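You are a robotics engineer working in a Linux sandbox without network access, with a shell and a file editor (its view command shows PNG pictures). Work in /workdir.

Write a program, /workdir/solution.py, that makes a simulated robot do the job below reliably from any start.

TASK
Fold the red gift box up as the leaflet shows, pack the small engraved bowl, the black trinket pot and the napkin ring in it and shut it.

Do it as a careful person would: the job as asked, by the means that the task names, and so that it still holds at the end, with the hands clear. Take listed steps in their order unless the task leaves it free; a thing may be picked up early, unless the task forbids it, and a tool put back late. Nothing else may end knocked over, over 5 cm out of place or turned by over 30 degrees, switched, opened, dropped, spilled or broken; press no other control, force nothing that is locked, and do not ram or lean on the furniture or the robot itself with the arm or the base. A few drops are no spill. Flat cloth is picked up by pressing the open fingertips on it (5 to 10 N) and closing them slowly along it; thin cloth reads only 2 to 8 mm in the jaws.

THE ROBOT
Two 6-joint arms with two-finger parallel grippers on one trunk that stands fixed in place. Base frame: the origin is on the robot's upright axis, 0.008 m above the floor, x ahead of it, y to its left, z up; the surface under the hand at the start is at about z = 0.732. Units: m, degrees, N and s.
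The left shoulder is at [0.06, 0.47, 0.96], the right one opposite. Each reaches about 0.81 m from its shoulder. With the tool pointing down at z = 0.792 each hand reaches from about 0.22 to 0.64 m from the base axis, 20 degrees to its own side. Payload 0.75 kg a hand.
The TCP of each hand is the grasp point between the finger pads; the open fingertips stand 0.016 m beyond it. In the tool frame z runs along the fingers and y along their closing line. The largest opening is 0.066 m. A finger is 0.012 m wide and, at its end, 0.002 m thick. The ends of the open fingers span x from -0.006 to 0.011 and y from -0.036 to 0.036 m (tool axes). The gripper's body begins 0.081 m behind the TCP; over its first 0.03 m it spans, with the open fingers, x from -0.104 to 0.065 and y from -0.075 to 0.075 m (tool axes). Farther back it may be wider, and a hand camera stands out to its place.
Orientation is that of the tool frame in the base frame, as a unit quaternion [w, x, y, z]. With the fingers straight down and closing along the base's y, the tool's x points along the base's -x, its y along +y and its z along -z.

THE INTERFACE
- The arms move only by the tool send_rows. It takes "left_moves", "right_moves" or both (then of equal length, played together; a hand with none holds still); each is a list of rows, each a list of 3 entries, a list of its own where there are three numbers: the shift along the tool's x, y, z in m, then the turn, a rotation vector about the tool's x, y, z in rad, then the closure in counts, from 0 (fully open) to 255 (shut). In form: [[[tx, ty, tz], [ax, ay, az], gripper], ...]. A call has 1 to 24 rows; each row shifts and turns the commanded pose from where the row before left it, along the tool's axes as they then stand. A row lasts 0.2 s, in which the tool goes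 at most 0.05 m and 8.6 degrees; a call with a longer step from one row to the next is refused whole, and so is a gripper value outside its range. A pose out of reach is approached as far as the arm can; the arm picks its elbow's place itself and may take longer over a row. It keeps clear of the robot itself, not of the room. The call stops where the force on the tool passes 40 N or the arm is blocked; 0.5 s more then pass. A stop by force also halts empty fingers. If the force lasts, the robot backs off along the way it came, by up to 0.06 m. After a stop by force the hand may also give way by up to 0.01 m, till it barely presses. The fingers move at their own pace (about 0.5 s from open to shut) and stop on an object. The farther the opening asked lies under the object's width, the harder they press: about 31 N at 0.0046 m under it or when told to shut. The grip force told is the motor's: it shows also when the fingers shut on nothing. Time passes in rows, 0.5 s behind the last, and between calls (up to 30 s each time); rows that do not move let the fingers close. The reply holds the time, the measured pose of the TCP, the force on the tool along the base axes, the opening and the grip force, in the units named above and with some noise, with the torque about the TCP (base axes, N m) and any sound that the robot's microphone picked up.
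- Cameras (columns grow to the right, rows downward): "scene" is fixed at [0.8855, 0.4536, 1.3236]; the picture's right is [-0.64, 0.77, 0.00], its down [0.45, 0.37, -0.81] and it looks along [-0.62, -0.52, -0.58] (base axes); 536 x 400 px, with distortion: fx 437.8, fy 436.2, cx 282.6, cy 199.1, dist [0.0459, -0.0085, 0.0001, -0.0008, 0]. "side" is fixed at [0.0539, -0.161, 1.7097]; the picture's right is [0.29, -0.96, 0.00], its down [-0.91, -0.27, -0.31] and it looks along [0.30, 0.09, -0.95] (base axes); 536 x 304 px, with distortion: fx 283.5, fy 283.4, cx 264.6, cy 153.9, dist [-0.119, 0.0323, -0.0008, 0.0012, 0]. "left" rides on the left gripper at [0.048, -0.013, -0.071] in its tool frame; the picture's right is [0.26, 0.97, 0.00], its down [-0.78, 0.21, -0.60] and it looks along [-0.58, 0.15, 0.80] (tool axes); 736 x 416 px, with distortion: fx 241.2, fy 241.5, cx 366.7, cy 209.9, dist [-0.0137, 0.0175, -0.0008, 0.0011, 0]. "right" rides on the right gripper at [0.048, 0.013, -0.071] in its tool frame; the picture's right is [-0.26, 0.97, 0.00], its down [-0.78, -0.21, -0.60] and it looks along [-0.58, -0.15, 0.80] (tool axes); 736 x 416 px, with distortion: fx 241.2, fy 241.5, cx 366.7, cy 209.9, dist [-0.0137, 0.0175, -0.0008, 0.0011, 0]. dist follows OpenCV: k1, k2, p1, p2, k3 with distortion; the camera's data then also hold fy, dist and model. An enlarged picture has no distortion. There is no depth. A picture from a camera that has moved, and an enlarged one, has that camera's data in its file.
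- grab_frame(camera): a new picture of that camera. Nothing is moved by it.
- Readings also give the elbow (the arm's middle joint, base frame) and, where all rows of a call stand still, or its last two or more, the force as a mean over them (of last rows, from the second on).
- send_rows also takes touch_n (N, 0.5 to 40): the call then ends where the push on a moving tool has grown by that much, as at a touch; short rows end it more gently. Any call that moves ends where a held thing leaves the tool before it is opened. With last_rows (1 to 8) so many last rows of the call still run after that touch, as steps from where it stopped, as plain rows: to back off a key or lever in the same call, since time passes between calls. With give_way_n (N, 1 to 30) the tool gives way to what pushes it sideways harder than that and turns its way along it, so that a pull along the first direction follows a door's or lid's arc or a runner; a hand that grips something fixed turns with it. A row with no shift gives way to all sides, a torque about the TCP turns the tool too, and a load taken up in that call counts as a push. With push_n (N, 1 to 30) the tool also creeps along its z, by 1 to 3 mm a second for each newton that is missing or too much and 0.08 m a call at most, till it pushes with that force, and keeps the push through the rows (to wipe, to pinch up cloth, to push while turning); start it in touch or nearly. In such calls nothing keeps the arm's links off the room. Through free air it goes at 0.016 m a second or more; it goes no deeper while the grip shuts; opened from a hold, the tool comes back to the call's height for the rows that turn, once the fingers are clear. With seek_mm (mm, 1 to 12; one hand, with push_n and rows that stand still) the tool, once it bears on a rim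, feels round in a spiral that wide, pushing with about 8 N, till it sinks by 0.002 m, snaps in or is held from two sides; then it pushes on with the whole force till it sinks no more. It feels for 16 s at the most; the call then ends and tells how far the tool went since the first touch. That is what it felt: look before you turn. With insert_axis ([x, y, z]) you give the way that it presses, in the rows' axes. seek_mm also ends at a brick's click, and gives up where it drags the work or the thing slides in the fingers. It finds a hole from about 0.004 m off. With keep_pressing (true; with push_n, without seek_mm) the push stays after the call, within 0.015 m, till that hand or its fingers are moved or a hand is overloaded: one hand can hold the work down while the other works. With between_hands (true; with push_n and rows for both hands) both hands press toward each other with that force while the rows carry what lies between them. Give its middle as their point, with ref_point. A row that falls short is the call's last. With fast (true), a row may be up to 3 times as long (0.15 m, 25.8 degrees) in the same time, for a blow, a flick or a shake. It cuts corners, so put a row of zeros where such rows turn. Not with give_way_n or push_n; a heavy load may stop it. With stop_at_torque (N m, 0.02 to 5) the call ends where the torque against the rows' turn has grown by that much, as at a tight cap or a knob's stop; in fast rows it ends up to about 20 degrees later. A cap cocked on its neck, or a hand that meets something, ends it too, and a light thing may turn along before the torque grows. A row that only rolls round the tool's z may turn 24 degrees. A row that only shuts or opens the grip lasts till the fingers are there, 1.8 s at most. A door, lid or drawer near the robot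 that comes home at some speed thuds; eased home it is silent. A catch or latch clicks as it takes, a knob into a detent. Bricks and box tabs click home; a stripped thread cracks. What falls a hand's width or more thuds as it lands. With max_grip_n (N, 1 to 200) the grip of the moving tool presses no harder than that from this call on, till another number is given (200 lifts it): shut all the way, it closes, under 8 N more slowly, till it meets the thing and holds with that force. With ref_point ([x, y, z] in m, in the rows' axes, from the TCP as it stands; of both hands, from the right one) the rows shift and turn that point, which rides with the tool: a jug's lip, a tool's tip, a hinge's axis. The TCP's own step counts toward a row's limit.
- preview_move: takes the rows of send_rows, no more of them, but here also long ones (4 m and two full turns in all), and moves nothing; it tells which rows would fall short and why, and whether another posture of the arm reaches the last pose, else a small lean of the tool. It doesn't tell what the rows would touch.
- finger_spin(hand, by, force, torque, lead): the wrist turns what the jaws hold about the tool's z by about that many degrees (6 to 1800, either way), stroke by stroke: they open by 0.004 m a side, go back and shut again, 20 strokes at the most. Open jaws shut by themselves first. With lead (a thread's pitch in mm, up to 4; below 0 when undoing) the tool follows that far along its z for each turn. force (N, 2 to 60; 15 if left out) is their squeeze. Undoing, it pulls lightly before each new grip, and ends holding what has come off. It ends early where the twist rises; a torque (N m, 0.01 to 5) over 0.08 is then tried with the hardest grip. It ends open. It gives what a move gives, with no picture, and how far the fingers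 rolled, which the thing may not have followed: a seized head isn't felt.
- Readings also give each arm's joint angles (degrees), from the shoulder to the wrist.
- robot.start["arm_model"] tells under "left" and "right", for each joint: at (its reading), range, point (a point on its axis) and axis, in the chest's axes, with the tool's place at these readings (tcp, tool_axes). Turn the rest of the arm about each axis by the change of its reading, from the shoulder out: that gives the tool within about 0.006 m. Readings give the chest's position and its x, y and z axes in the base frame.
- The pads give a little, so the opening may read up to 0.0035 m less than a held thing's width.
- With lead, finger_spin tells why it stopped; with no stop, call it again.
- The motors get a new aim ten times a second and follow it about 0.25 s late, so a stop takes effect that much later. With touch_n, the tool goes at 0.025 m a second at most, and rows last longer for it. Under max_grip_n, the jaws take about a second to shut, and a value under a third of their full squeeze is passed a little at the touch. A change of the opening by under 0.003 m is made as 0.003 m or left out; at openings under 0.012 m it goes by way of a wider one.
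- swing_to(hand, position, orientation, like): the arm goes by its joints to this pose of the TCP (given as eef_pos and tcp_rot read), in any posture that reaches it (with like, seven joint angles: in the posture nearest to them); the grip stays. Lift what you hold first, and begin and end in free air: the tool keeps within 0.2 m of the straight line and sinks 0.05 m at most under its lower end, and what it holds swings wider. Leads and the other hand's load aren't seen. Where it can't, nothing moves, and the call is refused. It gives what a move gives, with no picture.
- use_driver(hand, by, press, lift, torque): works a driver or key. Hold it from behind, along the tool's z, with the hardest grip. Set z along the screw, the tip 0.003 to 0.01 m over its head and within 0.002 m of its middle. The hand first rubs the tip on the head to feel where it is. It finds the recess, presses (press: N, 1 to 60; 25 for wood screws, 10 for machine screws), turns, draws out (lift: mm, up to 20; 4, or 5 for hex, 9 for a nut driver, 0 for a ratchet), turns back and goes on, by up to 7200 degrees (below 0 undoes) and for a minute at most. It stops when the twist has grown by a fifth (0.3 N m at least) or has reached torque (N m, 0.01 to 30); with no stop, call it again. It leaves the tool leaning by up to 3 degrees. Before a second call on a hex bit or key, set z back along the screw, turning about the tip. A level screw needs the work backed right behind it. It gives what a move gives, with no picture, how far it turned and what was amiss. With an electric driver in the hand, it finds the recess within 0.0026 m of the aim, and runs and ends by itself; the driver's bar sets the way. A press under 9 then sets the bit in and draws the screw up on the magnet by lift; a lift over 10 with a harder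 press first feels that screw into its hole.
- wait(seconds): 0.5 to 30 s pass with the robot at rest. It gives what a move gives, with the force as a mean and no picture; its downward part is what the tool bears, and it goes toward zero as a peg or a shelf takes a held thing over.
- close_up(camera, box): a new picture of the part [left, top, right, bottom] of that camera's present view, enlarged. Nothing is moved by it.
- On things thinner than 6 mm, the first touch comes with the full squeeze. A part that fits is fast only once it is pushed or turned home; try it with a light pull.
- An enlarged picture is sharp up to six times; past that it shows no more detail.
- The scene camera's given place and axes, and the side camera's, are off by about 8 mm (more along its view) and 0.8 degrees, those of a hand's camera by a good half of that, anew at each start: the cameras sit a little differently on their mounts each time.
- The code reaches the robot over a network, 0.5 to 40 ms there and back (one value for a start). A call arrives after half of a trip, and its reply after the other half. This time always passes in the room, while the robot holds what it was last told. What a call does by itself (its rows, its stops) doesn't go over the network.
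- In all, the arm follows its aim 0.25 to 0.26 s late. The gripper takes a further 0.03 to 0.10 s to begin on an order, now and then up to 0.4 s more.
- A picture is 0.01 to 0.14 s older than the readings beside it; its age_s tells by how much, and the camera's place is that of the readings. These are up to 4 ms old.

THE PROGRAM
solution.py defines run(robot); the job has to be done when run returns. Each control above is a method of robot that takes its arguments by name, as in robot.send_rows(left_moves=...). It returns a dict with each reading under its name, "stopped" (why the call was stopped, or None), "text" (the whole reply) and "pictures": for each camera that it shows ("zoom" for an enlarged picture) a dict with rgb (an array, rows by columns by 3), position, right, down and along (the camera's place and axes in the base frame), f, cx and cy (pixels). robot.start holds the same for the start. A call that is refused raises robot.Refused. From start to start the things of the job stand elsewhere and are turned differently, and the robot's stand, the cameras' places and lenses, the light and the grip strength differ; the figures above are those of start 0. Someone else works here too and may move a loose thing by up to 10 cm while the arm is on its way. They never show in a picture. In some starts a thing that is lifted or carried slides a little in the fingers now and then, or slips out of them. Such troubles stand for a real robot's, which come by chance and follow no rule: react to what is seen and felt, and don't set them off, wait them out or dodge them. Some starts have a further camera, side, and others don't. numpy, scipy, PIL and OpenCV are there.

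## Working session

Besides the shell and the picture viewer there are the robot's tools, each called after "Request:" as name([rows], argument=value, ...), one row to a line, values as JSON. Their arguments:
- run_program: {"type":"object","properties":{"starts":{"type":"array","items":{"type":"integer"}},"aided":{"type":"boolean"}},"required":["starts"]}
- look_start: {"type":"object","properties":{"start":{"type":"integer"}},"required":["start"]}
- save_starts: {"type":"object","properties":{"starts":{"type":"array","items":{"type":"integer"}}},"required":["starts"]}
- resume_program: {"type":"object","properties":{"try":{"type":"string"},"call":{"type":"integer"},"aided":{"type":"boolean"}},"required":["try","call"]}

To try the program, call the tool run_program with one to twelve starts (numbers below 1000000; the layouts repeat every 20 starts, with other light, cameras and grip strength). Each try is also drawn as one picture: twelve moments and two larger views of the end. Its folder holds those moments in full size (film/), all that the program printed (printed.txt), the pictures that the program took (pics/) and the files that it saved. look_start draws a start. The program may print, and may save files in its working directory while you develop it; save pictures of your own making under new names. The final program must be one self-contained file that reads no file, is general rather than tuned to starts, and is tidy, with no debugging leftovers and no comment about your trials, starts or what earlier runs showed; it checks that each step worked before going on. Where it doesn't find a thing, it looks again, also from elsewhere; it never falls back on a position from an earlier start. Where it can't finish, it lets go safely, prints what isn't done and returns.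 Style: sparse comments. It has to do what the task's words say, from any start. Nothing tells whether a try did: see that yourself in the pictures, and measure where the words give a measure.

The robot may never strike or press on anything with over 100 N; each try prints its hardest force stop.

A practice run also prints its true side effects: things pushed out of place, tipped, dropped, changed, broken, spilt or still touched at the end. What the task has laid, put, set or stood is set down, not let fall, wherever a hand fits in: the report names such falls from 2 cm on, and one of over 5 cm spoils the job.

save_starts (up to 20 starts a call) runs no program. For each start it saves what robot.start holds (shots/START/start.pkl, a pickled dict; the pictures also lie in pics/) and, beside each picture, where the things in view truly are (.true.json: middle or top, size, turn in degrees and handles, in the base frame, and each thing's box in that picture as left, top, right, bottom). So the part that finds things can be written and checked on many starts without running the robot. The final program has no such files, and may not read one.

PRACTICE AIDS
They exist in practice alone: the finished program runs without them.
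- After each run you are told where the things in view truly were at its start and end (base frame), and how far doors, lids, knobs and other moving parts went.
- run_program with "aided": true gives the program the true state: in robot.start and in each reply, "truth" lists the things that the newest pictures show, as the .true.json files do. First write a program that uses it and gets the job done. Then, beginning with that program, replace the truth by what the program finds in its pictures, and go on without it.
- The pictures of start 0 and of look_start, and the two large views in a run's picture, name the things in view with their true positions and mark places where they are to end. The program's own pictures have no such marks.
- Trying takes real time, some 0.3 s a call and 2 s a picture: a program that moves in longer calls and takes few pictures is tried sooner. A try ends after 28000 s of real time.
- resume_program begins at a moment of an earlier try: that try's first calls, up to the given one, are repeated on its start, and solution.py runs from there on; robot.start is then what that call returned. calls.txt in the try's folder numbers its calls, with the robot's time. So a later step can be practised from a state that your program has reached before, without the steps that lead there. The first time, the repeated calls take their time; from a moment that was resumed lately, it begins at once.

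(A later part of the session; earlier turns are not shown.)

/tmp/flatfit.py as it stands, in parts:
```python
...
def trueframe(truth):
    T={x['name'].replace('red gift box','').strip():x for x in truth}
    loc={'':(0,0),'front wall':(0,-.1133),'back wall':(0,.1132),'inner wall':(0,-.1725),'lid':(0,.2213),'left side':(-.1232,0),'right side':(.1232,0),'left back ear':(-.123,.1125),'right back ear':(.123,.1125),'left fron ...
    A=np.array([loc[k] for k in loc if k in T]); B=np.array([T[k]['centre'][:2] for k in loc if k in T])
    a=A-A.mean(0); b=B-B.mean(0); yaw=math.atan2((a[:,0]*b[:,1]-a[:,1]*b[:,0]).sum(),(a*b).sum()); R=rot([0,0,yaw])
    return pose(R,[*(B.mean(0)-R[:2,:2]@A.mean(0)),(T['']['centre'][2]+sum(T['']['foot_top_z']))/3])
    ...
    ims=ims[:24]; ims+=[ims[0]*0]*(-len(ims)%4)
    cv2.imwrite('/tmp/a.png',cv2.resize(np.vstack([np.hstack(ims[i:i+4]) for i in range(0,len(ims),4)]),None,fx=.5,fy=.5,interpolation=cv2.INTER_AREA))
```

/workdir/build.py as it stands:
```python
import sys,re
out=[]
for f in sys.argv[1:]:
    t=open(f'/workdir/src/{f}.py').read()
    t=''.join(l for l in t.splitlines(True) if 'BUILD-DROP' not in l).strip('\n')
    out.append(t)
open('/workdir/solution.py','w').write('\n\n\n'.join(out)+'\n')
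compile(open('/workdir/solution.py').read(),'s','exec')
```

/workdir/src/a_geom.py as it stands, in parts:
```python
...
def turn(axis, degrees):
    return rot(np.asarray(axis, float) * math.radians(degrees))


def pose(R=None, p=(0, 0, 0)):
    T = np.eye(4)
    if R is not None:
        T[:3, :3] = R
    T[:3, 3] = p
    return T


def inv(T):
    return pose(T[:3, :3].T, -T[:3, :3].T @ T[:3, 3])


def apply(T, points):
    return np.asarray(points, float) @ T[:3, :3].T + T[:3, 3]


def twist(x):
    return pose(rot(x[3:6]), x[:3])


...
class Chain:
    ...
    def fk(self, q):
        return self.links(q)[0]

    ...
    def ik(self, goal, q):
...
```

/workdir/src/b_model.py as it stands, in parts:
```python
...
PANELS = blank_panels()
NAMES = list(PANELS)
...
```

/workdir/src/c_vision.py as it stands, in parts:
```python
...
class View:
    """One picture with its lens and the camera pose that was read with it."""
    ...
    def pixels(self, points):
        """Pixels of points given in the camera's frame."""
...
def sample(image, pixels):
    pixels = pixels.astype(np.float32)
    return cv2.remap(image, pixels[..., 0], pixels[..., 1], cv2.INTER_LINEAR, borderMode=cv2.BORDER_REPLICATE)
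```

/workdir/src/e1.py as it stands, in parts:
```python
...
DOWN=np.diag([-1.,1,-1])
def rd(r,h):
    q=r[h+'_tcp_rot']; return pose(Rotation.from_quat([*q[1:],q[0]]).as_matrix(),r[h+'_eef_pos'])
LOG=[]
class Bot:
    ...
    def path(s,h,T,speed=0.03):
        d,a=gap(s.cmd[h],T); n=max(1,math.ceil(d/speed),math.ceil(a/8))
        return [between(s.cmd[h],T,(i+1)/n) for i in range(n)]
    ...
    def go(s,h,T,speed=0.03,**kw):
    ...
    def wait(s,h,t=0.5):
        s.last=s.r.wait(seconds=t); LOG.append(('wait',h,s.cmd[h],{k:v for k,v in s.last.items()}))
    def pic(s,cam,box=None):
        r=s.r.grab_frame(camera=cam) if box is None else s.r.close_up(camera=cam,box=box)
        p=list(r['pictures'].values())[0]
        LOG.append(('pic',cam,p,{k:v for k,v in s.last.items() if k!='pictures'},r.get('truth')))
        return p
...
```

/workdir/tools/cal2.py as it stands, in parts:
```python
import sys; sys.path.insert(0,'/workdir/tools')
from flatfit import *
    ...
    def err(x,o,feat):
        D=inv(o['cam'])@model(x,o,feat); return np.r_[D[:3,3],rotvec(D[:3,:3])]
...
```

```bash
cd /workdir && cat >> tools/cal2.py <<'EOF'
    if len(sys.argv)>3:
        for o in O:
            Tt=o['cam']@inv(o['mount']@twist(x[6:12])); qt,_=C.ik(inv(twist(x[:6]))@Tt,o['qm']); e=err(x,o,feat)
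            print(o['n'],round(o['med'],2),round(float(np.linalg.norm(o['W']@e)),1),e[:3]*1000,np.degrees(e[3:]),'dq',qt-o['qm']-x[12:18],'tau',o['tau'][3:], np.sign(o['dq'][3:]))
EOF
python3 tools/cal2.py runs/006_start12 "[[]]" 1 | awk 'NR<22 || (NR>44 && NR<68)'
```

```text
tau range [ 0.    5.96  2.91 -0.3  -0.37 -0.04] [0.   9.15 3.63 0.31 0.42 0.03]
left [] cost 162 rms mm [1.34 0.98 1.13] deg [0.28 0.27 0.07]
    base [ 2.04  0.84 -0.11] [ 0.21  0.02 -0.18] mount [ 2.07 -2.48  5.29] [0.28 0.05 0.1 ] 
    dq [-0.29  0.34 -0.55 -0.11  2.11 -1.54]
202 0.16 1.8 [0.88 0.17 0.19] [-0.05 -0.05 -0.01] dq [ 0.08 -0.18  0.31 -0.07 -0.12  0.1 ] tau [-0.08  0.08 -0.  ] [ 1. -1. -1.]
193 0.13 6.1 [-0.32 -0.2  -2.62] [-0.02 -0.1   0.02] dq [-0.22  0.35 -0.34  0.01  0.   -0.13] tau [ 0.2   0.16 -0.01] [-1. -1.  1.]
253 0.19 1.5 [-0.1  -0.3  -0.27] [-0.04 -0.02 -0.05] dq [ 0.03  0.09 -0.15 -0.06  0.06  0.01] tau [-0.09  0.    0.01] [ 1.  1. -1.]
282 0.19 2.1 [-0.41 -0.89 -0.16] [-0.12  0.01 -0.09] dq [-0.13 -0.07  0.14  0.13  0.03 -0.26] tau [-0.17  0.    0.  ] [ 1. -1.  1.]
202 0.15 3.4 [-1.59  0.21  0.41] [0.03 0.22 0.11] dq [ 0.08 -0.35  0.6  -0.1  -0.47  0.12] tau [0.12 0.09 0.01] [-1. -1.  1.]
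231 0.23 1.7 [-0.72 -0.11 -0.11] [0.03 0.14 0.12] dq [-0.04  0.28 -0.51  0.1   0.39 -0.03] tau [-0.1   0.03 -0.  ] [ 1.  1. -1.]
230 0.21 2.3 [ 0.46  0.91 -0.05] [ 0.03 -0.01  0.02] dq [ 0.09  0.14 -0.18 -0.02  0.02  0.12] tau [-0.07 -0.08 -0.01] [1. 1. 1.]
144 0.12 2.8 [-2.48  2.49  3.08] [ 0.37  0.71 -0.16] dq [ 0.31 -1.14  1.73 -0.09 -1.18 -0.22] tau [ 0.05  0.02 -0.  ] [-1. -1. -1.]
268 0.2 2.4 [0.64 0.7  0.79] [ 0.07 -0.05 -0.04] dq [ 0.07  0.41 -0.83 -0.04  0.49  0.14] tau [-0.04  0.01  0.  ] [1. 1. 1.]
125 0.11 2.5 [-0.68 -4.53  5.39] [-0.86  0.83  0.06] dq [-0.07 -1.08  0.8   1.05 -0.27 -0.87] tau [ 0.27  0.12 -0.  ] [-1. -1. -1.]
162 0.19 4.3 [-0.55 -0.57 -1.67] [-0.04  0.02  0.04] dq [-0.14  0.52 -0.87  0.04  0.32 -0.19] tau [ 0.15  0.03 -0.02] [ 1.  1. -1.]
197 0.13 2.4 [0.32 0.83 0.68] [ 0.08 -0.08 -0.07] dq [ 0.09  0.31 -0.57  0.01  0.37  0.12] tau [-0.06 -0.18 -0.02] [1. 1. 1.]
176 0.12 4.8 [-0.84  3.43  1.83] [ 0.33 -0.03 -0.05] dq [-0.07 -1.66  3.19 -0.08 -1.85  0.16] tau [ 0.09  0.06 -0.01] [-1. -1. -1.]
215 0.11 3.0 [-1.39  0.51  0.37] [0.05 0.4  0.01] dq [-0.15  0.22 -0.57  0.37  0.52 -0.66] tau [ 0.11  0.21 -0.03] [-1. -1. -1.]
125 0.08 2.2 [ 2.62 -2.33  3.21] [-0.67 -0.5  -0.01] dq [ 0.42 -0.57  0.63 -0.92  0.38  1.13] tau [ 0.04  0.24 -0.02] [1. 1. 1.]
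193 0.17 3.7 [-0.49  0.72  0.06] [0.31 0.08 0.01] dq [-0.14  0.08 -0.01  0.31 -0.02 -0.26] tau [-0.3  -0.06  0.01] [ 1.  1. -1.]
143 0.14 5.7 [ 0.22 -1.2  -1.96] [-0.1   0.02 -0.01] dq [-0.26  0.21 -0.18  0.17 -0.01 -0.36] tau [0.04 0.14 0.01] [-1. -1.  1.]
tau range [ 0.    4.86  2.72 -0.34 -0.15 -0.05] [0.   8.97 3.61 0.27 0.29 0.04]
right [] cost 350 rms mm [1.45 1.72 0.73] deg [0.33 0.32 0.18]
    base [0.32 1.   0.68] [0.27 0.04 0.05] mount [-3.2  -0.46  2.95] [ 0.3  -0.2  -0.05] 
    dq [-1.08  0.06 -0.49  3.28  1.23  0.66]
322 0.29 5.3 [-0.92  2.64  0.41] [ 0.3  -0.17  0.31] dq [ 0.37 -0.38  0.63  0.25 -0.7  -0.36] tau [-0.3   0.03  0.04] [ 1. -1. -1.]
173 0.15 4.1 [-0.81 -3.95  0.87] [-0.81  0.05 -0.04] dq [-0.5   0.47 -0.87  0.75  0.53  0.01] tau [-0.19 -0.15 -0.01] [-1.  1.  1.]
404 0.26 5.4 [-2.36  0.35 -0.77] [0.19 0.2  0.29] dq [ 0.48 -0.08  0.34 -0.45 -0.48  0.64] tau [ 0.03  0.17 -0.01] [-1. -1. -1.]
224 0.22 1.3 [0.22 0.11 0.33] [0.01 0.01 0.01] dq [ 0.05 -0.05  0.05 -0.08  0.01  0.12] tau [0.08 0.29 0.03] [ 1. -1.  1.]
262 0.15 4.9 [-0.47  1.41  2.14] [ 0.13 -0.01 -0.01] dq [-0.23 -0.75  1.26  0.17 -0.57 -0.22] tau [ 0.    0.15 -0.02] [ 1.  1. -1.]
226 0.12 4.7 [1.25 1.19 1.37] [-0.03 -0.18  0.11] dq [-0.16 -0.38  0.62  0.08 -0.22 -0.36] tau [ 0.07  0.12 -0.01] [-1. -1.  1.]
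200 0.27 3.7 [-0.61 -1.22 -0.17] [-0.35  0.13  0.02] dq [-0.22  0.08 -0.1   0.41  0.12 -0.26] tau [-0.08  0.07  0.01] [1. 1. 1.]
241 0.12 5.7 [1.06 2.64 3.15] [ 0.26 -0.13 -0.11] dq [-0.48 -0.58  0.93  0.6  -0.46 -0.81] tau [-0.02  0.28 -0.02] [-1. -1. -1.]
220 0.17 2.7 [ 2.25 -1.05 -0.42] [-0.18 -0.33 -0.02] dq [ 0.09 -0.83  1.55 -0.1  -1.01  0.06] tau [0.22 0.   0.01] [-1.  1.  1.]
263 0.2 5.7 [ 0.6  -1.56 -0.86] [-0.27 -0.05 -0.41] dq [-0.07  0.53 -0.96  0.14  0.79  0.24] tau [-0.1   0.09  0.  ] [ 1. -1. -1.]
230 0.15 5.2 [0.7  0.87 2.6 ] [ 0.08  0.08 -0.15] dq [-0.29 -0.33  0.57  0.38 -0.11 -0.43] tau [-0.22  0.24 -0.01] [ 1. -1. -1.]
194 0.17 5.2 [2.33 4.83 1.07] [ 0.96 -0.65 -0.02] dq [ 0.26 -1.96  3.44 -0.25 -2.56 -0.3 ] tau [ 0.   -0.09 -0.01] [-1.  1.  1.]
168 0.15 5.1 [-0.83 -3.14 -1.22] [-0.9   0.17  0.07] dq [-0.61 -0.18  0.44  0.96 -0.35 -0.87] tau [0.03 0.   0.  ] [ 1. -1.  1.]
330 0.19 4.8 [ 0.47 -1.51 -0.75] [-0.15 -0.18 -0.06] dq [ 0.14  0.21 -0.49 -0.15  0.37  0.27] tau [-0.32 -0.12  0.01] [ 1. -1. -1.]
184 0.11 3.5 [ 4.79  0.74 -0.42] [ 0.03 -0.89 -0.24] dq [ 0.42 -1.08  2.04 -0.51 -1.58  0.32] tau [ 0.2  -0.04  0.  ] [-1.  1.  1.]
261 0.13 4.6 [-0.82 -1.51 -0.37] [-0.18  0.06 -0.19] dq [ 0.15  0.06 -0.37  0.33  0.49 -0.02] tau [ 0.04  0.28 -0.02] [-1. -1. -1.]
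194 0.12 4.4 [1.65 2.19 1.92] [ 0.14 -0.21 -0.12] dq [-0.46 -0.33  0.56 -0.1  -0.64 -0.2 ] tau [ 0.12  0.06 -0.05] [-1. -1.  1.]
131 0.13 4.0 [-2.17 -1.17  0.92] [-0.53  0.55  0.03] dq [-0.38  0.37 -0.51  0.55  0.7  -0.21] tau [-0.2  -0.06 -0.  ] [1. 1. 1.]
216 0.22 6.1 [-4.27  0.99 -0.86] [0.19 0.67 0.08] dq [-0.01  1.37 -2.2  -0.09  1.41  0.1 ] tau [ 0.27 -0.01 -0.01] [-1.  1.  1.]
```

```bash
cd /workdir && cat > src/e2.py <<'EOF'
def run(robot):
    b=Bot(robot); h='left'
    b.go('right',pose(DOWN,[0.3,-0.35,1.0]))
    T=pose(turn(Z,-45)@DOWN,[0.38,0.15,0.84]); b.go(h,T); b.wait(h); 
    def show(tag):
        qm,_=b.C[h].ik(rd(b.last,h),b.q(h)); qc,_=b.C[h].ik(b.cmd[h],qm); M=rd(b.last,h)
        print(tag,'cmd',np.round((b.cmd[h][:3,3]-T[:3,3])*1000,1),'meas',np.round((M[:3,3]-T[:3,3])*1000,1),'qc',np.round(qc-q0,2),'lag',np.round(qc-qm,2),b.last[h+'_force'])
    q0,_=b.C[h].ik(T,b.q(h))
    show('0')
    b.wait(h,2); show('w2'); b.wait(h,5); show('w5')
    for ax in (Z,X):
        for d in (-5,-10,-15,-20,-30,-25,-20,-15,-10,-5,0,10,5,0,-5):
            b.go(h,pose(T[:3,:3],T[:3,3]+ax*d/1000)); show(d)
        b.wait(h,3); show('w3')
    for j in range(6):
        for d in (3,2,1,0,-3,0):
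            q=q0.copy(); q[j]+=d
            b.go(h,b.C[h].fk(q),0.01); show((j,d))
    pickle.dump((robot.start,LOG),open('log.pkl','wb'))
EOF
python3 build.py a_geom b_model c_vision e1 e2
```

```text
(no output)
```

Request:
run_program(starts=[12])

```text
start 12: the program ran to its end; ended at 73 s after 73 calls; force stops 0; side effects: none; picture: runs/007_start12/film.png
truly, at the start (base frame, m): red gift box middle [0.377, -0.009, 0.747], turned 2.0 degrees; small engraved bowl middle [0.304, -0.256, 0.758], turned -94.0 degrees; red gift box inside top [0.377, -0.007, 0.749], turned 2.0 degrees; black trinket pot middle [0.556, -0.155, 0.758], turned 83.0 degrees; napkin ring middle [0.416, -0.265, 0.757], turned -2.0 degrees; red gift box inner wall middle [0.383, -0.181, 0.747], turned to -0.0 degrees (shut 90.0, open 0.0); red gift box back wall middle [0.373, 0.105, 0.747], turned to -0.0 degrees (shut 90.0, open 0.0); red gift box left side middle [0.254, -0.013, 0.747], turned to 0.0 degrees (shut 90.0, open 0.0); red gift box wall top middle [0.382, -0.152, 0.747], turned to -0.0 degrees (shut 90.0, open 0.0); red gift box left back ear middle [0.25, 0.1, 0.747], turned to 0.0 degrees (shut 90.0, open 0.0); red gift box front wall middle [0.381, -0.122, 0.747], turned to -0.0 degrees (shut 90.0, open 0.0); red gift box right side middle [0.5, -0.004, 0.747], turned to 0.0 degrees (shut 90.0, open 0.0); red gift box right back ear middle [0.496, 0.108, 0.747], turned to 0.0 degrees (shut 90.0, open 0.0); red gift box left front ear middle [0.258, -0.125, 0.747], turned to -0.0 degrees (shut 90.0, open 0.0); red gift box right front ear middle [0.504, -0.117, 0.747], turned to -0.0 degrees (shut 90.0, open 0.0); red gift box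 lid middle [0.369, 0.213, 0.747], turned to 0.0 degrees (shut 90.0, open 0.0)
truly, at the end (base frame, m): red gift box middle [0.377, -0.009, 0.747], turned 2.0 degrees; small engraved bowl middle [0.304, -0.256, 0.758], turned -94.0 degrees; red gift box inside top [0.377, -0.007, 0.749], turned 2.0 degrees; black trinket pot middle [0.556, -0.155, 0.758], turned 83.0 degrees; napkin ring middle [0.416, -0.265, 0.757], turned -2.0 degrees; red gift box back wall middle [0.373, 0.105, 0.747], turned to -0.0 degrees (shut 90.0, open 0.0); red gift box lid middle [0.369, 0.213, 0.747], turned to 0.0 degrees (shut 90.0, open 0.0); red gift box right lid wing middle [0.482, 0.22, 0.747], turned to 0.0 degrees (shut 90.0, open 0.0); red gift box right back ear middle [0.496, 0.108, 0.747], turned to 0.0 degrees (shut 90.0, open 0.0); red gift box left lid wing middle [0.257, 0.212, 0.747], turned to 0.0 degrees (shut 90.0, open 0.0); red gift box left back ear middle [0.25, 0.1, 0.747], turned to 0.0 degrees (shut 90.0, open 0.0); red gift box lid flap middle [0.366, 0.316, 0.747], turned to 0.0 degrees (shut 90.0, open 0.0); red gift box right side middle [0.5, -0.004, 0.747], turned to 0.0 degrees (shut 90.0, open 0.0); red gift box left side middle [0.254, -0.013, 0.747], turned to 0.0 degrees (shut 90.0, open 0.0); leaflet middle [0.618, 0.286, 0.878], turned -70.0 degrees; red gift box front wall middle [0.381, -0.122, 0.747], turned to -0.0 degrees (shut 90.0, open 0.0)
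truly, parts that move: red gift box inner wall turns from 90 (shut) to 0 (open) degrees: -0 at the start, -0 to -0 on the way, -0 at the end; red gift box back wall turns from 90 (shut) to 0 (open) degrees: -0 at the start, -0 to -0 on the way, -0 at the end; red gift box left side turns from 90 (shut) to 0 (open) degrees: 0 at the start, 0 to 0 on the way, 0 at the end; red gift box wall top turns from 90 (shut) to 0 (open) degrees: -0 at the start, -0 to -0 on the way, -0 at the end; red gift box left back ear turns from 90 (shut) to 0 (open) degrees: 0 at the start, 0 to 0 on the way, 0 at the end; red gift box front wall turns from 90 (shut) to 0 (open) degrees: -0 at the start, -0 to -0 on the way, -0 at the end; red gift box right side turns from 90 (shut) to 0 (open) degrees: 0 at the start, 0 to 0 on the way, 0 at the end; red gift box right back ear turns from 90 (shut) to 0 (open) degrees: 0 at the start, 0 to 0 on the way, 0 at the end
 0.1, 1.8]
(3, 3) cmd [-6.2 -6.4  0.2] meas [-4.9 -8.7  7.1] qc [-0. -0.  0.  3. -0. -0.] lag [ 0.03  0.77  0.17 -0.31 -0.02  0.3 ] [-2.8, 2.6, 0.5]
(3, 2) cmd [-4.2 -4.3  0.1] meas [-3.1 -7.3  6.9] qc [-0. -0.  0.  2. -0. -0.] lag [ 0.05  0.7   0.26 -0.59 -0.05  0.16] [0.9, -0.4, 2.4]
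(3, 1) cmd [-2.1 -2.1  0. ] meas [-1.6 -5.3  7.1] qc [-0. -0.  0.  1. -0. -0.] lag [ 0.04  0.75  0.24 -0.75 -0.13  0.24] [-1.1, 0.9, 0.9]
(3, 0) cmd [-0.  0. -0.] meas [-0.1 -3.1  6.1] qc [-0. -0.  0. -0. -0. -0.] lag [ 0.04  0.77  0.   -0.86  0.15  0.29] [1.1, -1.6, 1.6]
(3, -3) cmd [6.4 6.2 0.2] meas [5.8 4.4 5.9] qc [-0. -0.  0. -3. -0. -0.] lag [ 0.01  0.84 -0.2  -0.61  0.12  0.2 ] [-1.7, 2.1, 1.2]
(3, 0) cmd [-0.  0. -0.] meas [ 0.8 -0.6  4.6] qc [ 0. -0.  0.  0. -0.  0.] lag [ 0.04  0.72 -0.24 -0.07  0.29  0.21] [1.0, -0.5, 1.6]
(4, 3) cmd [-7.4  7.4  0.3] meas [-6.8  5.3  4.7] qc [ 0. -0.  0. -0.  3.  0.] lag [ 0.05  0.74 -0.28 -0.48  0.61  0.32] [-0.3, -0.8, 0.9]
(4, 2) cmd [-4.9  4.9  0.1] meas [-5.4  3.9  4.6] qc [-0. -0.  0.  0.  2. -0.] lag [ 0.07  0.71 -0.23 -0.53  0.1   0.26] [-0.3, -0.4, 2.3]
(4, 1) cmd [-2.5  2.5  0. ] meas [-3.5  2.   4.4] qc [ 0.   -0.    0.01 -0.    1.   -0.  ] lag [ 0.01  0.78 -0.39 -0.38  0.12  0.23] [-0.5, 1.0, 0.4]
(4, 0) cmd [-0.  0. -0.] meas [-0.9 -0.7  4.7] qc [-0. -0.  0.  0. -0. -0.] lag [ 0.03  0.78 -0.33 -0.47  0.08  0.19] [0.7, 0.5, 1.4]
(4, -3) cmd [ 7.4 -7.4  0.3] meas [ 6.2 -6.7  5.1] qc [-0. -0.  0. -0. -3. -0.] lag [ 0.03  0.78 -0.3  -0.21 -0.31  0.07] [-1.6, 2.3, 1.6]
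(4, 0) cmd [-0.  0. -0.] meas [ 0.7 -2.1  4.5] qc [ 0. -0.  0. -0. -0.  0.] lag [ 0.03  0.83 -0.46 -0.41  0.89  0.06] [-1.5, 0.6, 0.0]
(5, 3) cmd [ 0.  0. -0.] meas [ 0.2 -1.1  4.5] qc [ 0. -0.  0.  0. -0.  3.] lag [ 0.03  0.77 -0.36 -0.29  0.45  0.63] [-2.2, 1.7, -0.2]
(5, 2) cmd [ 0.  0. -0.] meas [-0.3 -0.9  4.5] qc [-0.   -0.    0.01  0.   -0.    2.  ] lag [ 0.09  0.76 -0.33 -0.52  0.27 -0.08] [-1.4, 1.4, 1.1]
(5, 1) cmd [ 0.  0. -0.] meas [ 0.  -0.6  4.5] qc [-0. -0.  0.  0. -0.  1.] lag [ 0.03  0.77 -0.35 -0.23  0.29 -0.67] [1.3, -0.5, 0.9]
(5, 0) cmd [-0.  0. -0.] meas [-0.1 -1.3  4.5] qc [-0.   -0.    0.01 -0.   -0.   -0.  ] lag [ 0.06  0.74 -0.31 -0.49  0.36 -0.03] [-0.3, -1.3, 2.0]
(5, -3) cmd [-0. -0. -0.] meas [ 0.1 -1.   4.5] qc [-0. -0.  0.  0. -0. -3.] lag [-0.    0.77 -0.35 -0.21  0.39 -0.35] [1.2, 0.2, 1.0]
(5, 0) cmd [-0.  0. -0.] meas [-0.7 -0.9  4.5] qc [ 0. -0.  0.  0. -0. -0.] lag [ 0.03  0.72 -0.26 -0.47  0.08  0.45] [-1.9, 1.9, 0.9]
```

```bash
cd /workdir && cat $(ls -d runs/* | tail -1)/printed.txt | sed 's/  */ /g'
```

```text
0 cmd [0. 0. 0.] meas [-1.6 -1. -6.7] qc [ 0. -0. 0. -0. -0. 0.] lag [-0.1 -1.01 0.29 -0.36 -0.02 0.01] [4.7, -5.0, -1.5]
w2 cmd [0. 0. 0.] meas [-1.6 -1. -6.7] qc [ 0. -0. 0. -0. -0. 0.] lag [-0.1 -1.01 0.29 -0.36 -0.02 0.01] [4.1, -5.7, -0.7]
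w5 cmd [0. 0. 0.] meas [-1.6 -1. -6.7] qc [ 0. -0. 0. -0. -0. 0.] lag [-0.1 -1.01 0.29 -0.36 -0.02 0.01] [4.2, -4.7, -1.4]
-5 cmd [ 0. 0. -5.] meas [-1.1 -1.4 -7.9] qc [ 0. 0.49 0.25 -0. -0.74 0. ] lag [-0.1 -0.54 0.31 -0.33 -0.15 -0. ] [2.4, -3.3, -0.3]
-10 cmd [ 0. 0. -10.] meas [-0.9 -1.2 -9.8] qc [ 0. 1. 0.47 0. -1.47 -0. ] lag [-0.08 -0.02 0.09 -0.3 -0.08 0.01] [2.2, -2.2, 1.0]
-15 cmd [ 0. 0. -15.] meas [ 0.5 -2.5 -10. ] qc [-0. 1.52 0.68 -0. -2.2 0. ] lag [-0.05 0.45 0.33 -0.35 -0.28 0.06] [1.1, -1.5, 0.5]
-20 cmd [ 0. 0. -20.] meas [ 1.2 -3. -11.2] qc [-0. 2.04 0.88 -0. -2.92 0. ] lag [-0.02 1. 0.2 -0.39 -0.2 0.12] [1.1, -1.1, 2.1]
-30 cmd [ 0. 0. -30.] meas [ 1.7 -3.8 -20.7] qc [-0. 3.12 1.22 -0. -4.34 0. ] lag [-0.04 0.94 0.43 -0.4 -0.36 -0. ] [0.7, -1.5, 2.3]
-25 cmd [ 0. 0. -25.] meas [ 0.8 -3.2 -21.1] qc [-0. 2.57 1.06 -0. -3.63 0. ] lag [-0.08 0.38 0.2 -0.38 0.17 -0.09] [-0.3, 0.0, -0.1]
-20 cmd [ 0. 0. -20.] meas [ -0.8 -1.2 -20.9] qc [ 0. 2.04 0.88 -0. -2.92 0. ] lag [-0.07 -0.15 0.06 -0.31 0.07 -0.12] [-0.3, 0.7, -1.0]
-15 cmd [ 0. 0. -15.] meas [ -2.5 0.5 -21. ] qc [ 0. 1.52 0.68 -0. -2.2 0. ] lag [-0.04 -0.7 -0.1 -0.37 0.07 -0.06] [-0.8, -0.8, -2.4]
-10 cmd [ 0. 0. -10.] meas [ -4.2 2.2 -20.5] qc [ 0. 1. 0.47 -0. -1.47 0. ] lag [-0.04 -1.13 -0.37 -0.38 0.14 0.09] [-0.9, 0.1, -3.2]
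-5 cmd [ 0. 0. -5.] meas [ -4.6 2.4 -16.5] qc [ 0. 0.5 0.24 -0. -0.74 0. ] lag [-0.08 -1.23 -0.42 -0.3 0.14 0. ] [0.5, 0.6, -3.9]
0 cmd [0. 0. 0.] meas [ -4.8 2.7 -11.4] qc [ 0. -0. 0. 0. -0. 0.] lag [-0.05 -1.06 -0.7 -0.37 0.4 0.07] [0.6, -0.9, -3.8]
10 cmd [ 0. 0. 10.] meas [-3.5 2.1 -1.1] qc [-0. -0.96 -0.54 0. 1.5 -0. ] lag [ 0.01 -1.2 -0.37 -0.36 0.21 -0.03] [-1.3, -0.4, -3.1]
5 cmd [0. 0. 5.] meas [-2.8 1.5 -1.2] qc [-0. -0.48 -0.26 0. 0.74 -0. ] lag [ 0.03 -0.74 -0.09 -0.39 -0.27 0.04] [0.2, -0.8, -0.8]
0 cmd [0. 0. 0.] meas [-1.3 -0.4 -1.2] qc [ 0. -0. -0. -0. 0. -0.] lag [-0.03 -0.23 0.14 -0.33 -0.28 -0.09] [0.6, 0.2, -1.8]
-5 cmd [ 0. 0. -5.] meas [ 0.6 -2.1 -1.4] qc [-0. 0.5 0.24 -0. -0.74 0. ] lag [-0.01 0.18 0.48 -0.32 -0.43 -0.07] [2.1, -2.2, 0.9]
w3 cmd [ 0. 0. -5.] meas [ 0.6 -2.1 -1.4] qc [-0. 0.5 0.24 -0. -0.74 0. ] lag [ 0.01 0.27 0.33 -0.39 -0.21 -0.01] [1.6, -2.4, 0.7]
-5 cmd [-5. 0. 0.] meas [-2.9 -0.1 -4.3] qc [ 0.45 -0.57 1. 0. -0.43 0.45] lag [ 0.29 -0.83 0.5 -0.28 0.06 0.36] [3.7, -3.6, -0.5]
-10 cmd [-10. 0. 0.] meas [-10. 0.6 -7.9] qc [ 0.91 -1.13 1.99 0. -0.86 0.91] lag [ 0.21 -1.34 0.58 -0.41 -0.33 0.35] [5.6, -4.3, -2.2]
-15 cmd [-15. 0. 0.] meas [-14.8 1.1 -8.2] qc [ 1.37 -1.68 2.95 0. -1.27 1.37] lag [ 0.28 -1.34 0.49 -0.42 -0.24 0.43] [4.9, -5.1, -2.3]
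-20 cmd [-20. 0. 0.] meas [-19.8 1.4 -8.1] qc [ 1.85 -2.23 3.9 0. -1.67 1.85] lag [ 0.29 -1.24 0.32 -0.38 -0.07 0.42] [4.9, -4.5, -2.2]
-30 cmd [-30. 0. 0.] meas [-29.2 0.7 -7.4] qc [ 2.81 -3.29 5.75 0. -2.46 2.81] lag [ 0.25 -1.34 0.63 -0.27 -0.32 0.32] [5.2, -5.1, -2.3]
-25 cmd [-25. 0. 0.] meas [-29. 0.9 -7.1] qc [ 2.33 -2.76 4.83 0. -2.07 2.33] lag [-0.18 -0.7 -0.42 -0.34 0.24 -0.07] [-1.2, 0.9, -2.2]
-20 cmd [-20. 0. 0.] meas [-22.9 0.7 -3.4] qc [ 1.85 -2.23 3.9 0. -1.67 1.85] lag [-0.08 -0.16 -0.5 -0.35 0.29 -0.11] [-2.6, 2.5, -1.8]
-15 cmd [-15. 0. 0.] meas [-17.6 0.4 0.2] qc [ 1.37 -1.68 2.95 0. -1.27 1.37] lag [-0.09 0.34 -0.55 -0.3 0.2 -0.16] [-3.6, 3.1, 0.3]
-10 cmd [-10. 0. 0.] meas [-11.9 -0.4 4.7] qc [ 0.91 -1.13 1.99 0. -0.86 0.91] lag [-0.11 0.97 -0.63 -0.28 0.27 -0.18] [-4.8, 4.5, 1.5]
-5 cmd [-5. 0. 0.] meas [-7.3 -0.9 5.7] qc [ 0.45 -0.57 1. 0. -0.43 0.45] lag [-0.18 1.05 -0.57 -0.28 0.12 -0.11] [-4.5, 2.7, 0.8]
0 cmd [0. 0. 0.] meas [-2.6 -0.6 6.3] qc [-0. -0. 0. -0. -0. 0.] lag [-0.15 1.26 -0.82 -0.36 0.3 -0.04] [-4.7, 3.5, 0.5]
10 cmd [10. 0. 0.] meas [ 7.3 -1.2 5.9] qc [-0.88 1.16 -2.06 -0. 0.9 -0.88] lag [-0.23 1.08 -0.62 -0.29 0.13 -0.27] [-5.7, 3.7, 0.6]
5 cmd [5. 0. 0.] meas [ 6.7 -0.3 4.7] qc [-0.44 0.58 -1.02 -0. 0.44 -0.44] lag [ 0.27 0.44 0.27 -0.39 -0.32 0.24] [2.3, -2.5, 1.0]
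0 cmd [0. 0. 0.] meas [1.9 0.4 0.8] qc [-0. 0. -0. -0. 0. -0.] lag [ 0.32 -0.11 0.36 -0.3 -0.28 0.39] [3.2, -3.0, 1.1]
-5 cmd [-5. 0. 0.] meas [-4.9 1.7 -5.5] qc [ 0.45 -0.57 1. 0. -0.43 0.45] lag [ 0.28 -0.72 0.04 -0.31 0.05 0.37] [4.7, -5.0, -2.0]
w3 cmd [-5. 0. 0.] meas [-5.1 1.8 -5.7] qc [ 0.45 -0.57 1. 0. -0.43 0.45] lag [ 0.27 -0.71 -0.03 -0.31 0.11 0.36] [4.6, -4.6, -1.1]
(0, 3) cmd [-17.2 -16.3 -0. ] meas [-19.1 -13.4 -4.2] qc [ 3. -0. 0. -0. -0. 0.] lag [ 0.22 -0.13 -0.72 -0.4 0.37 0.07] [-1.1, 2.5, -0.9]
(0, 2) cmd [-11.4 -11. -0. ] meas [-15.9 -10.4 -4.2] qc [ 2. -0. 0. -0. -0. 0.] lag [-0.22 -0.12 -0.73 -0.39 0.37 0.01] [-0.1, 0.3, -1.8]
(0, 1) cmd [-5.6 -5.5 -0. ] meas [-10.2 -4.9 -4.3] qc [ 1. -0. 0. -0. -0. 0.] lag [-0.22 -0.11 -0.77 -0.39 0.4 0.14] [-1.6, 0.2, -1.1]
(0, 0) cmd [-0. 0. -0.] meas [-5.2 -0.1 -4.1] qc [ 0. -0. 0. -0. -0. 0.] lag [-0.33 -0.1 -0.74 -0.38 0.36 0.05] [-1.1, 1.3, -1.5]
(0, -3) cmd [16.3 17.2 -0. ] meas [12. 17.8 -3.9] qc [-3. -0. 0. -0. -0. 0.] lag [-0.19 -0.02 -0.83 -0.32 0.47 0.07] [-2.6, 1.4, -0.6]
(0, 0) cmd [-0. 0. -0.] meas [-0.7 2.7 -3.3] qc [ 0. -0. 0. -0. -0. 0.] lag [ 0.29 -0.09 -0.58 -0.28 0.39 0.1 ] [-1.9, 2.5, -2.2]
(1, 3) cmd [ -4.9 4.9 -23.5] meas [ -4.3 4.7 -17.5] qc [ 0. 3. 0. 0. -0. -0.] lag [ 0.23 1.15 -0.68 -0.5 0.6 0.16] [-2.1, 2.7, 1.3]
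(1, 2) cmd [ -3.2 3.2 -15.7] meas [ -4.5 4.9 -17.7] qc [ 0. 2. 0. 0. -0. 0.] lag [ 0.2 0.09 -0.62 -0.42 0.45 0.49] [-1.9, 2.2, -1.2]
(1, 1) cmd [-1.5 1.5 -7.9] meas [ -4.2 4.6 -17.4] qc [ 0. 1. 0. -0. -0. 0.] lag [ 0.2 -0.94 -0.49 -0.42 0.35 0.49] [-1.2, 0.0, -2.7]
(1, 0) cmd [-0. 0. -0.] meas [ -2.4 3.7 -11.5] qc [ 0. -0. 0. -0. -0. 0.] lag [ 0.21 -1.25 -0.37 -0.24 0.22 0.41] [1.2, -0.6, -3.2]
(1, -3) cmd [ 4. -4. 23.9] meas [ 2.2 -1.2 12.9] qc [ 0. -3. 0. -0. -0. 0.] lag [ 0.17 -1.21 -0.29 -0.21 0.18 0.3 ] [2.3, -0.4, -2.7]
(1, 0) cmd [-0. 0. -0.] meas [ 1.7 -1. 9. ] qc [-0. -0. 0. 0. -0. -0.] lag [ 0.22 1.27 -0.23 -0.41 0.22 0.35] [0.3, 0.9, 0.9]
(2, 3) cmd [-13.4 13.4 -12.9] meas [-10.8 10.4 -4.1] qc [-0. -0. 3. -0. -0. -0.] lag [ 0.21 1.07 0.17 -0.64 0.13 0.33] [0.5, -0.2, 1.1]
(2, 2) cmd [-8.9 8.9 -8.7] meas [-10. 9. -3.6] qc [-0. -0. 2. 0. -0. -0.] lag [ 0.07 0.97 -0.53 -0.42 0.1 0.07] [-3.4, 4.8, 1.1]
(2, 1) cmd [-4.4 4.4 -4.4] meas [-5.9 4.8 0.2] qc [-0. -0. 1. 0. -0. -0.] lag [ 0.05 0.97 -0.66 -0.38 0.2 0.02] [-3.9, 5.1, 1.3]
(2, 0) cmd [-0. 0. -0.] meas [-2. 0.8 4.3] qc [-0. -0. 0. -0. -0. -0.] lag [ 0.01 0.87 -0.58 -0.32 -0.06 -0.05] [-3.6, 3.0, 1.2]
(2, -3) cmd [ 12.9 -12.9 13.9] meas [ 12.2 -13. 19.1] qc [-0. -0. -3. 0. -0. -0.] lag [ 0.04 0.86 -0.4 -0.29 0.12 -0. ] [-4.9, 4.2, 1.7]
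(2, 0) cmd [-0. 0. -0.] meas [ 2.2 -4. 8.2] qc [-0. -0. 0. 0. -0. -0.] lag [ 0.04 0.81 0.38 -0.53 0.11 -0.03] [-1.1, 0.1, 1.8]
(3, 3) cmd [-6.2 -6.4 0.2] meas [-4.9 -8.7 7.1] qc [-0. -0. 0. 3. -0. -0.] lag [ 0.03 0.77 0.17 -0.31 -0.02 0.3 ] [-2.8, 2.6, 0.5]
(3, 2) cmd [-4.2 -4.3 0.1] meas [-3.1 -7.3 6.9] qc [-0. -0. 0. 2. -0. -0.] lag [ 0.05 0.7 0.26 -0.59 -0.05 0.16] [0.9, -0.4, 2.4]
(3, 1) cmd [-2.1 -2.1 0. ] meas [-1.6 -5.3 7.1] qc [-0. -0. 0. 1. -0. -0.] lag [ 0.04 0.75 0.24 -0.75 -0.13 0.24] [-1.1, 0.9, 0.9]
(3, 0) cmd [-0. 0. -0.] meas [-0.1 -3.1 6.1] qc [-0. -0. 0. -0. -0. -0.] lag [ 0.04 0.77 0. -0.86 0.15 0.29] [1.1, -1.6, 1.6]
(3, -3) cmd [6.4 6.2 0.2] meas [5.8 4.4 5.9] qc [-0. -0. 0. -3. -0. -0.] lag [ 0.01 0.84 -0.2 -0.61 0.12 0.2 ] [-1.7, 2.1, 1.2]
(3, 0) cmd [-0. 0. -0.] meas [ 0.8 -0.6 4.6] qc [ 0. -0. 0. 0. -0. 0.] lag [ 0.04 0.72 -0.24 -0.07 0.29 0.21] [1.0, -0.5, 1.6]
(4, 3) cmd [-7.4 7.4 0.3] meas [-6.8 5.3 4.7] qc [ 0. -0. 0. -0. 3. 0.] lag [ 0.05 0.74 -0.28 -0.48 0.61 0.32] [-0.3, -0.8, 0.9]
(4, 2) cmd [-4.9 4.9 0.1] meas [-5.4 3.9 4.6] qc [-0. -0. 0. 0. 2. -0.] lag [ 0.07 0.71 -0.23 -0.53 0.1 0.26] [-0.3, -0.4, 2.3]
(4, 1) cmd [-2.5 2.5 0. ] meas [-3.5 2. 4.4] qc [ 0. -0. 0.01 -0. 1. -0. ] lag [ 0.01 0.78 -0.39 -0.38 0.12 0.23] [-0.5, 1.0, 0.4]
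(4, 0) cmd [-0. 0. -0.] meas [-0.9 -0.7 4.7] qc [-0. -0. 0. 0. -0. -0.] lag [ 0.03 0.78 -0.33 -0.47 0.08 0.19] [0.7, 0.5, 1.4]
(4, -3) cmd [ 7.4 -7.4 0.3] meas [ 6.2 -6.7 5.1] qc [-0. -0. 0. -0. -3. -0.] lag [ 0.03 0.78 -0.3 -0.21 -0.31 0.07] [-1.6, 2.3, 1.6]
(4, 0) cmd [-0. 0. -0.] meas [ 0.7 -2.1 4.5] qc [ 0. -0. 0. -0. -0. 0.] lag [ 0.03 0.83 -0.46 -0.41 0.89 0.06] [-1.5, 0.6, 0.0]
(5, 3) cmd [ 0. 0. -0.] meas [ 0.2 -1.1 4.5] qc [ 0. -0. 0. 0. -0. 3.] lag [ 0.03 0.77 -0.36 -0.29 0.45 0.63] [-2.2, 1.7, -0.2]
(5, 2) cmd [ 0. 0. -0.] meas [-0.3 -0.9 4.5] qc [-0. -0. 0.01 0. -0. 2. ] lag [ 0.09 0.76 -0.33 -0.52 0.27 -0.08] [-1.4, 1.4, 1.1]
(5, 1) cmd [ 0. 0. -0.] meas [ 0. -0.6 4.5] qc [-0. -0. 0. 0. -0. 1.] lag [ 0.03 0.77 -0.35 -0.23 0.29 -0.67] [1.3, -0.5, 0.9]
(5, 0) cmd [-0. 0. -0.] meas [-0.1 -1.3 4.5] qc [-0. -0. 0.01 -0. -0. -0. ] lag [ 0.06 0.74 -0.31 -0.49 0.36 -0.03] [-0.3, -1.3, 2.0]
(5, -3) cmd [-0. -0. -0.] meas [ 0.1 -1. 4.5] qc [-0. -0. 0. 0. -0. -3.] lag [-0. 0.77 -0.35 -0.21 0.39 -0.35] [1.2, 0.2, 1.0]
(5, 0) cmd [-0. 0. -0.] meas [-0.7 -0.9 4.5] qc [ 0. -0. 0. 0. -0. -0.] lag [ 0.03 0.72 -0.26 -0.47 0.08 0.45] [-1.9, 1.9, 0.9]
```

```bash
cd /workdir && cat > tools/top.py <<'EOF'
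import sys,json,glob; sys.path.insert(0,'/workdir/tools')
from flatfit import *
ims=[]
for s in range(20):
    d=pickle.load(open(f'shots/{s}/start.pkl','rb')); T={}
    for f in glob.glob(f'shots/{s}/pics/*.true.json'):
        for x in json.load(open(f))['things']: T[x['name']]=x
    F=trueframe(T.values()); res=0.003
    xs=np.arange(0.85,0.0,-res); ys=np.arange(0.7,-0.5,-res); Xg,Yg=np.meshgrid(xs,ys,indexing='ij')
    P=np.stack([Xg,Yg,np.full_like(Xg,F[2,3])],-1).reshape(-1,3)
    v=View(d['pictures']['side']); px=v.pixels(apply(inv(v.read),P)).reshape(*Xg.shape,2)
    im=sample(v.rgb[...,::-1].copy(),px)
    pix=lambda p:(int((0.7-p[1])/res),int((0.85-p[0])/res))
    for k in NAMES:
        cv2.polylines(im,[np.array([pix(p) for p in apply(F,np.c_[PANELS[k][3],np.zeros(len(PANELS[k][3]))])])],True,(0,255,255),1)
    for sy in(.47,-.47): cv2.circle(im,pix((.06,sy)),int(.58/res),(255,255,0),1)
    cv2.putText(im,str(s),(5,20),0,.7,(255,255,255),2); ims.append(im)
    L=T.get('leaflet')
    print(s,F[:3,3],round(math.degrees(math.atan2(F[1,0],F[0,0]))),[apply(inv(F),T[k]['centre'])[:2] for k in('small engraved bowl','black trinket pot','napkin ring')], L and (apply(inv(F),L['centre'])[:2],round(L['yaw']-math.degrees(math.atan2(F[1,0],F[0,0])))), set(T)-{k for k in T if 'gift' in k}-{'small engraved bowl','black trinket pot','napkin ring','leaflet'})
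cv2.imwrite('/tmp/a.png',np.vstack([np.hstack(ims[i:i+4]) for i in range(0,20,4)]))
EOF
python3 tools/top.py | sed 's/array//g; s/  */ /g'
```

```text
0 [0.29 0. 0.73] -30 [([ 0.19, -0.31]), ([ 0.15, -0.22]), ([ 0.3 , -0.14])] None set()
1 [0.4 0.25 0.73] -6 [([-0.05, -0.36]), ([ 0.08, -0.28]), ([ 0.19, -0.37])] (([0.34, 0.03]), -95) set()
2 [0.28 0.07 0.73] 25 [([-0.13, -0.27]), ([-0.04, -0.25]), ([ 0.13, -0.32])] None set()
3 [0.36 0.04 0.74] 23 [([-0.16, -0.18]), ([ 0.08, -0.29]), ([-0.16, -0.28])] None set()
4 [0.41 0.16 0.74] 16 [([-0.2 , -0.29]), ([-0.08, -0.27]), ([ 0.13, -0.28])] None set()
5 [0.38 0.13 0.74] 20 [([-0.17, -0.29]), ([ 0.02, -0.34]), ([ 0.06, -0.26])] None set()
6 [0.38 0.12 0.74] -1 [([-0. , -0.27]), ([ 0.09, -0.29]), ([ 0.2 , -0.19])] None set()
7 [0.43 0.13 0.75] 0 [([-0.05, -0.27]), ([ 0.04, -0.29]), ([ 0.18, -0.23])] None set()
8 [0.41 0.11 0.75] 15 [([-0.19, -0.25]), ([ 0.01, -0.33]), ([-0.12, -0.32])] None set()
9 [0.42 0.12 0.74] -10 [([ 0.01, -0.3 ]), ([ 0.1 , -0.39]), ([ 0.14, -0.28])] None set()
10 [0.34 0.13 0.74] 20 [([-0.16, -0.24]), ([-0.04, -0.34]), ([ 0.12, -0.23])] None set()
11 [0.42 0. 0.74] -14 [([-0.02, -0.33]), ([-0.14, -0.23]), ([ 0.15, -0.27])] None set()
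12 [ 0.38 -0.01 0.75] 2 [([-0.08, -0.24]), ([ 0.17, -0.15]), ([ 0.03, -0.26])] None set()
13 [0.37 0.08 0.75] -2 [([-0.09, -0.26]), ([ 0.06, -0.28]), ([ 0.17, -0.2 ])] None set()
14 [0.44 0.1 0.75] -1 [([ 0.16, -0.22]), ([-0.14, -0.21]), ([ 0.04, -0.33])] None set()
15 [ 0.37 -0.01 0.75] -10 [([ 0.07, -0.3 ]), ([ 0.22, -0.27]), ([ 0.2 , -0.18])] None set()
16 [0.35 0.19 0.75] -2 [([-0.02, -0.39]), ([ 0.22, -0.41]), ([ 0.16, -0.25])] None set()
17 [0.44 0.06 0.75] 3 [([-0.18, -0.3 ]), ([-0.14, -0.2 ]), ([ 0.15, -0.25])] None set()
18 [0.32 0.14 0.74] 7 [([-0.05, -0.44]), ([-0.05, -0.31]), ([ 0.06, -0.31])] None set()
19 [0.26 0.21 0.73] 4 [([ 0.19, -0.23]), ([ 0.08, -0.39]), ([ 0.04, -0.3 ])] (([ 0.39, -0.01]), -91) set()
```

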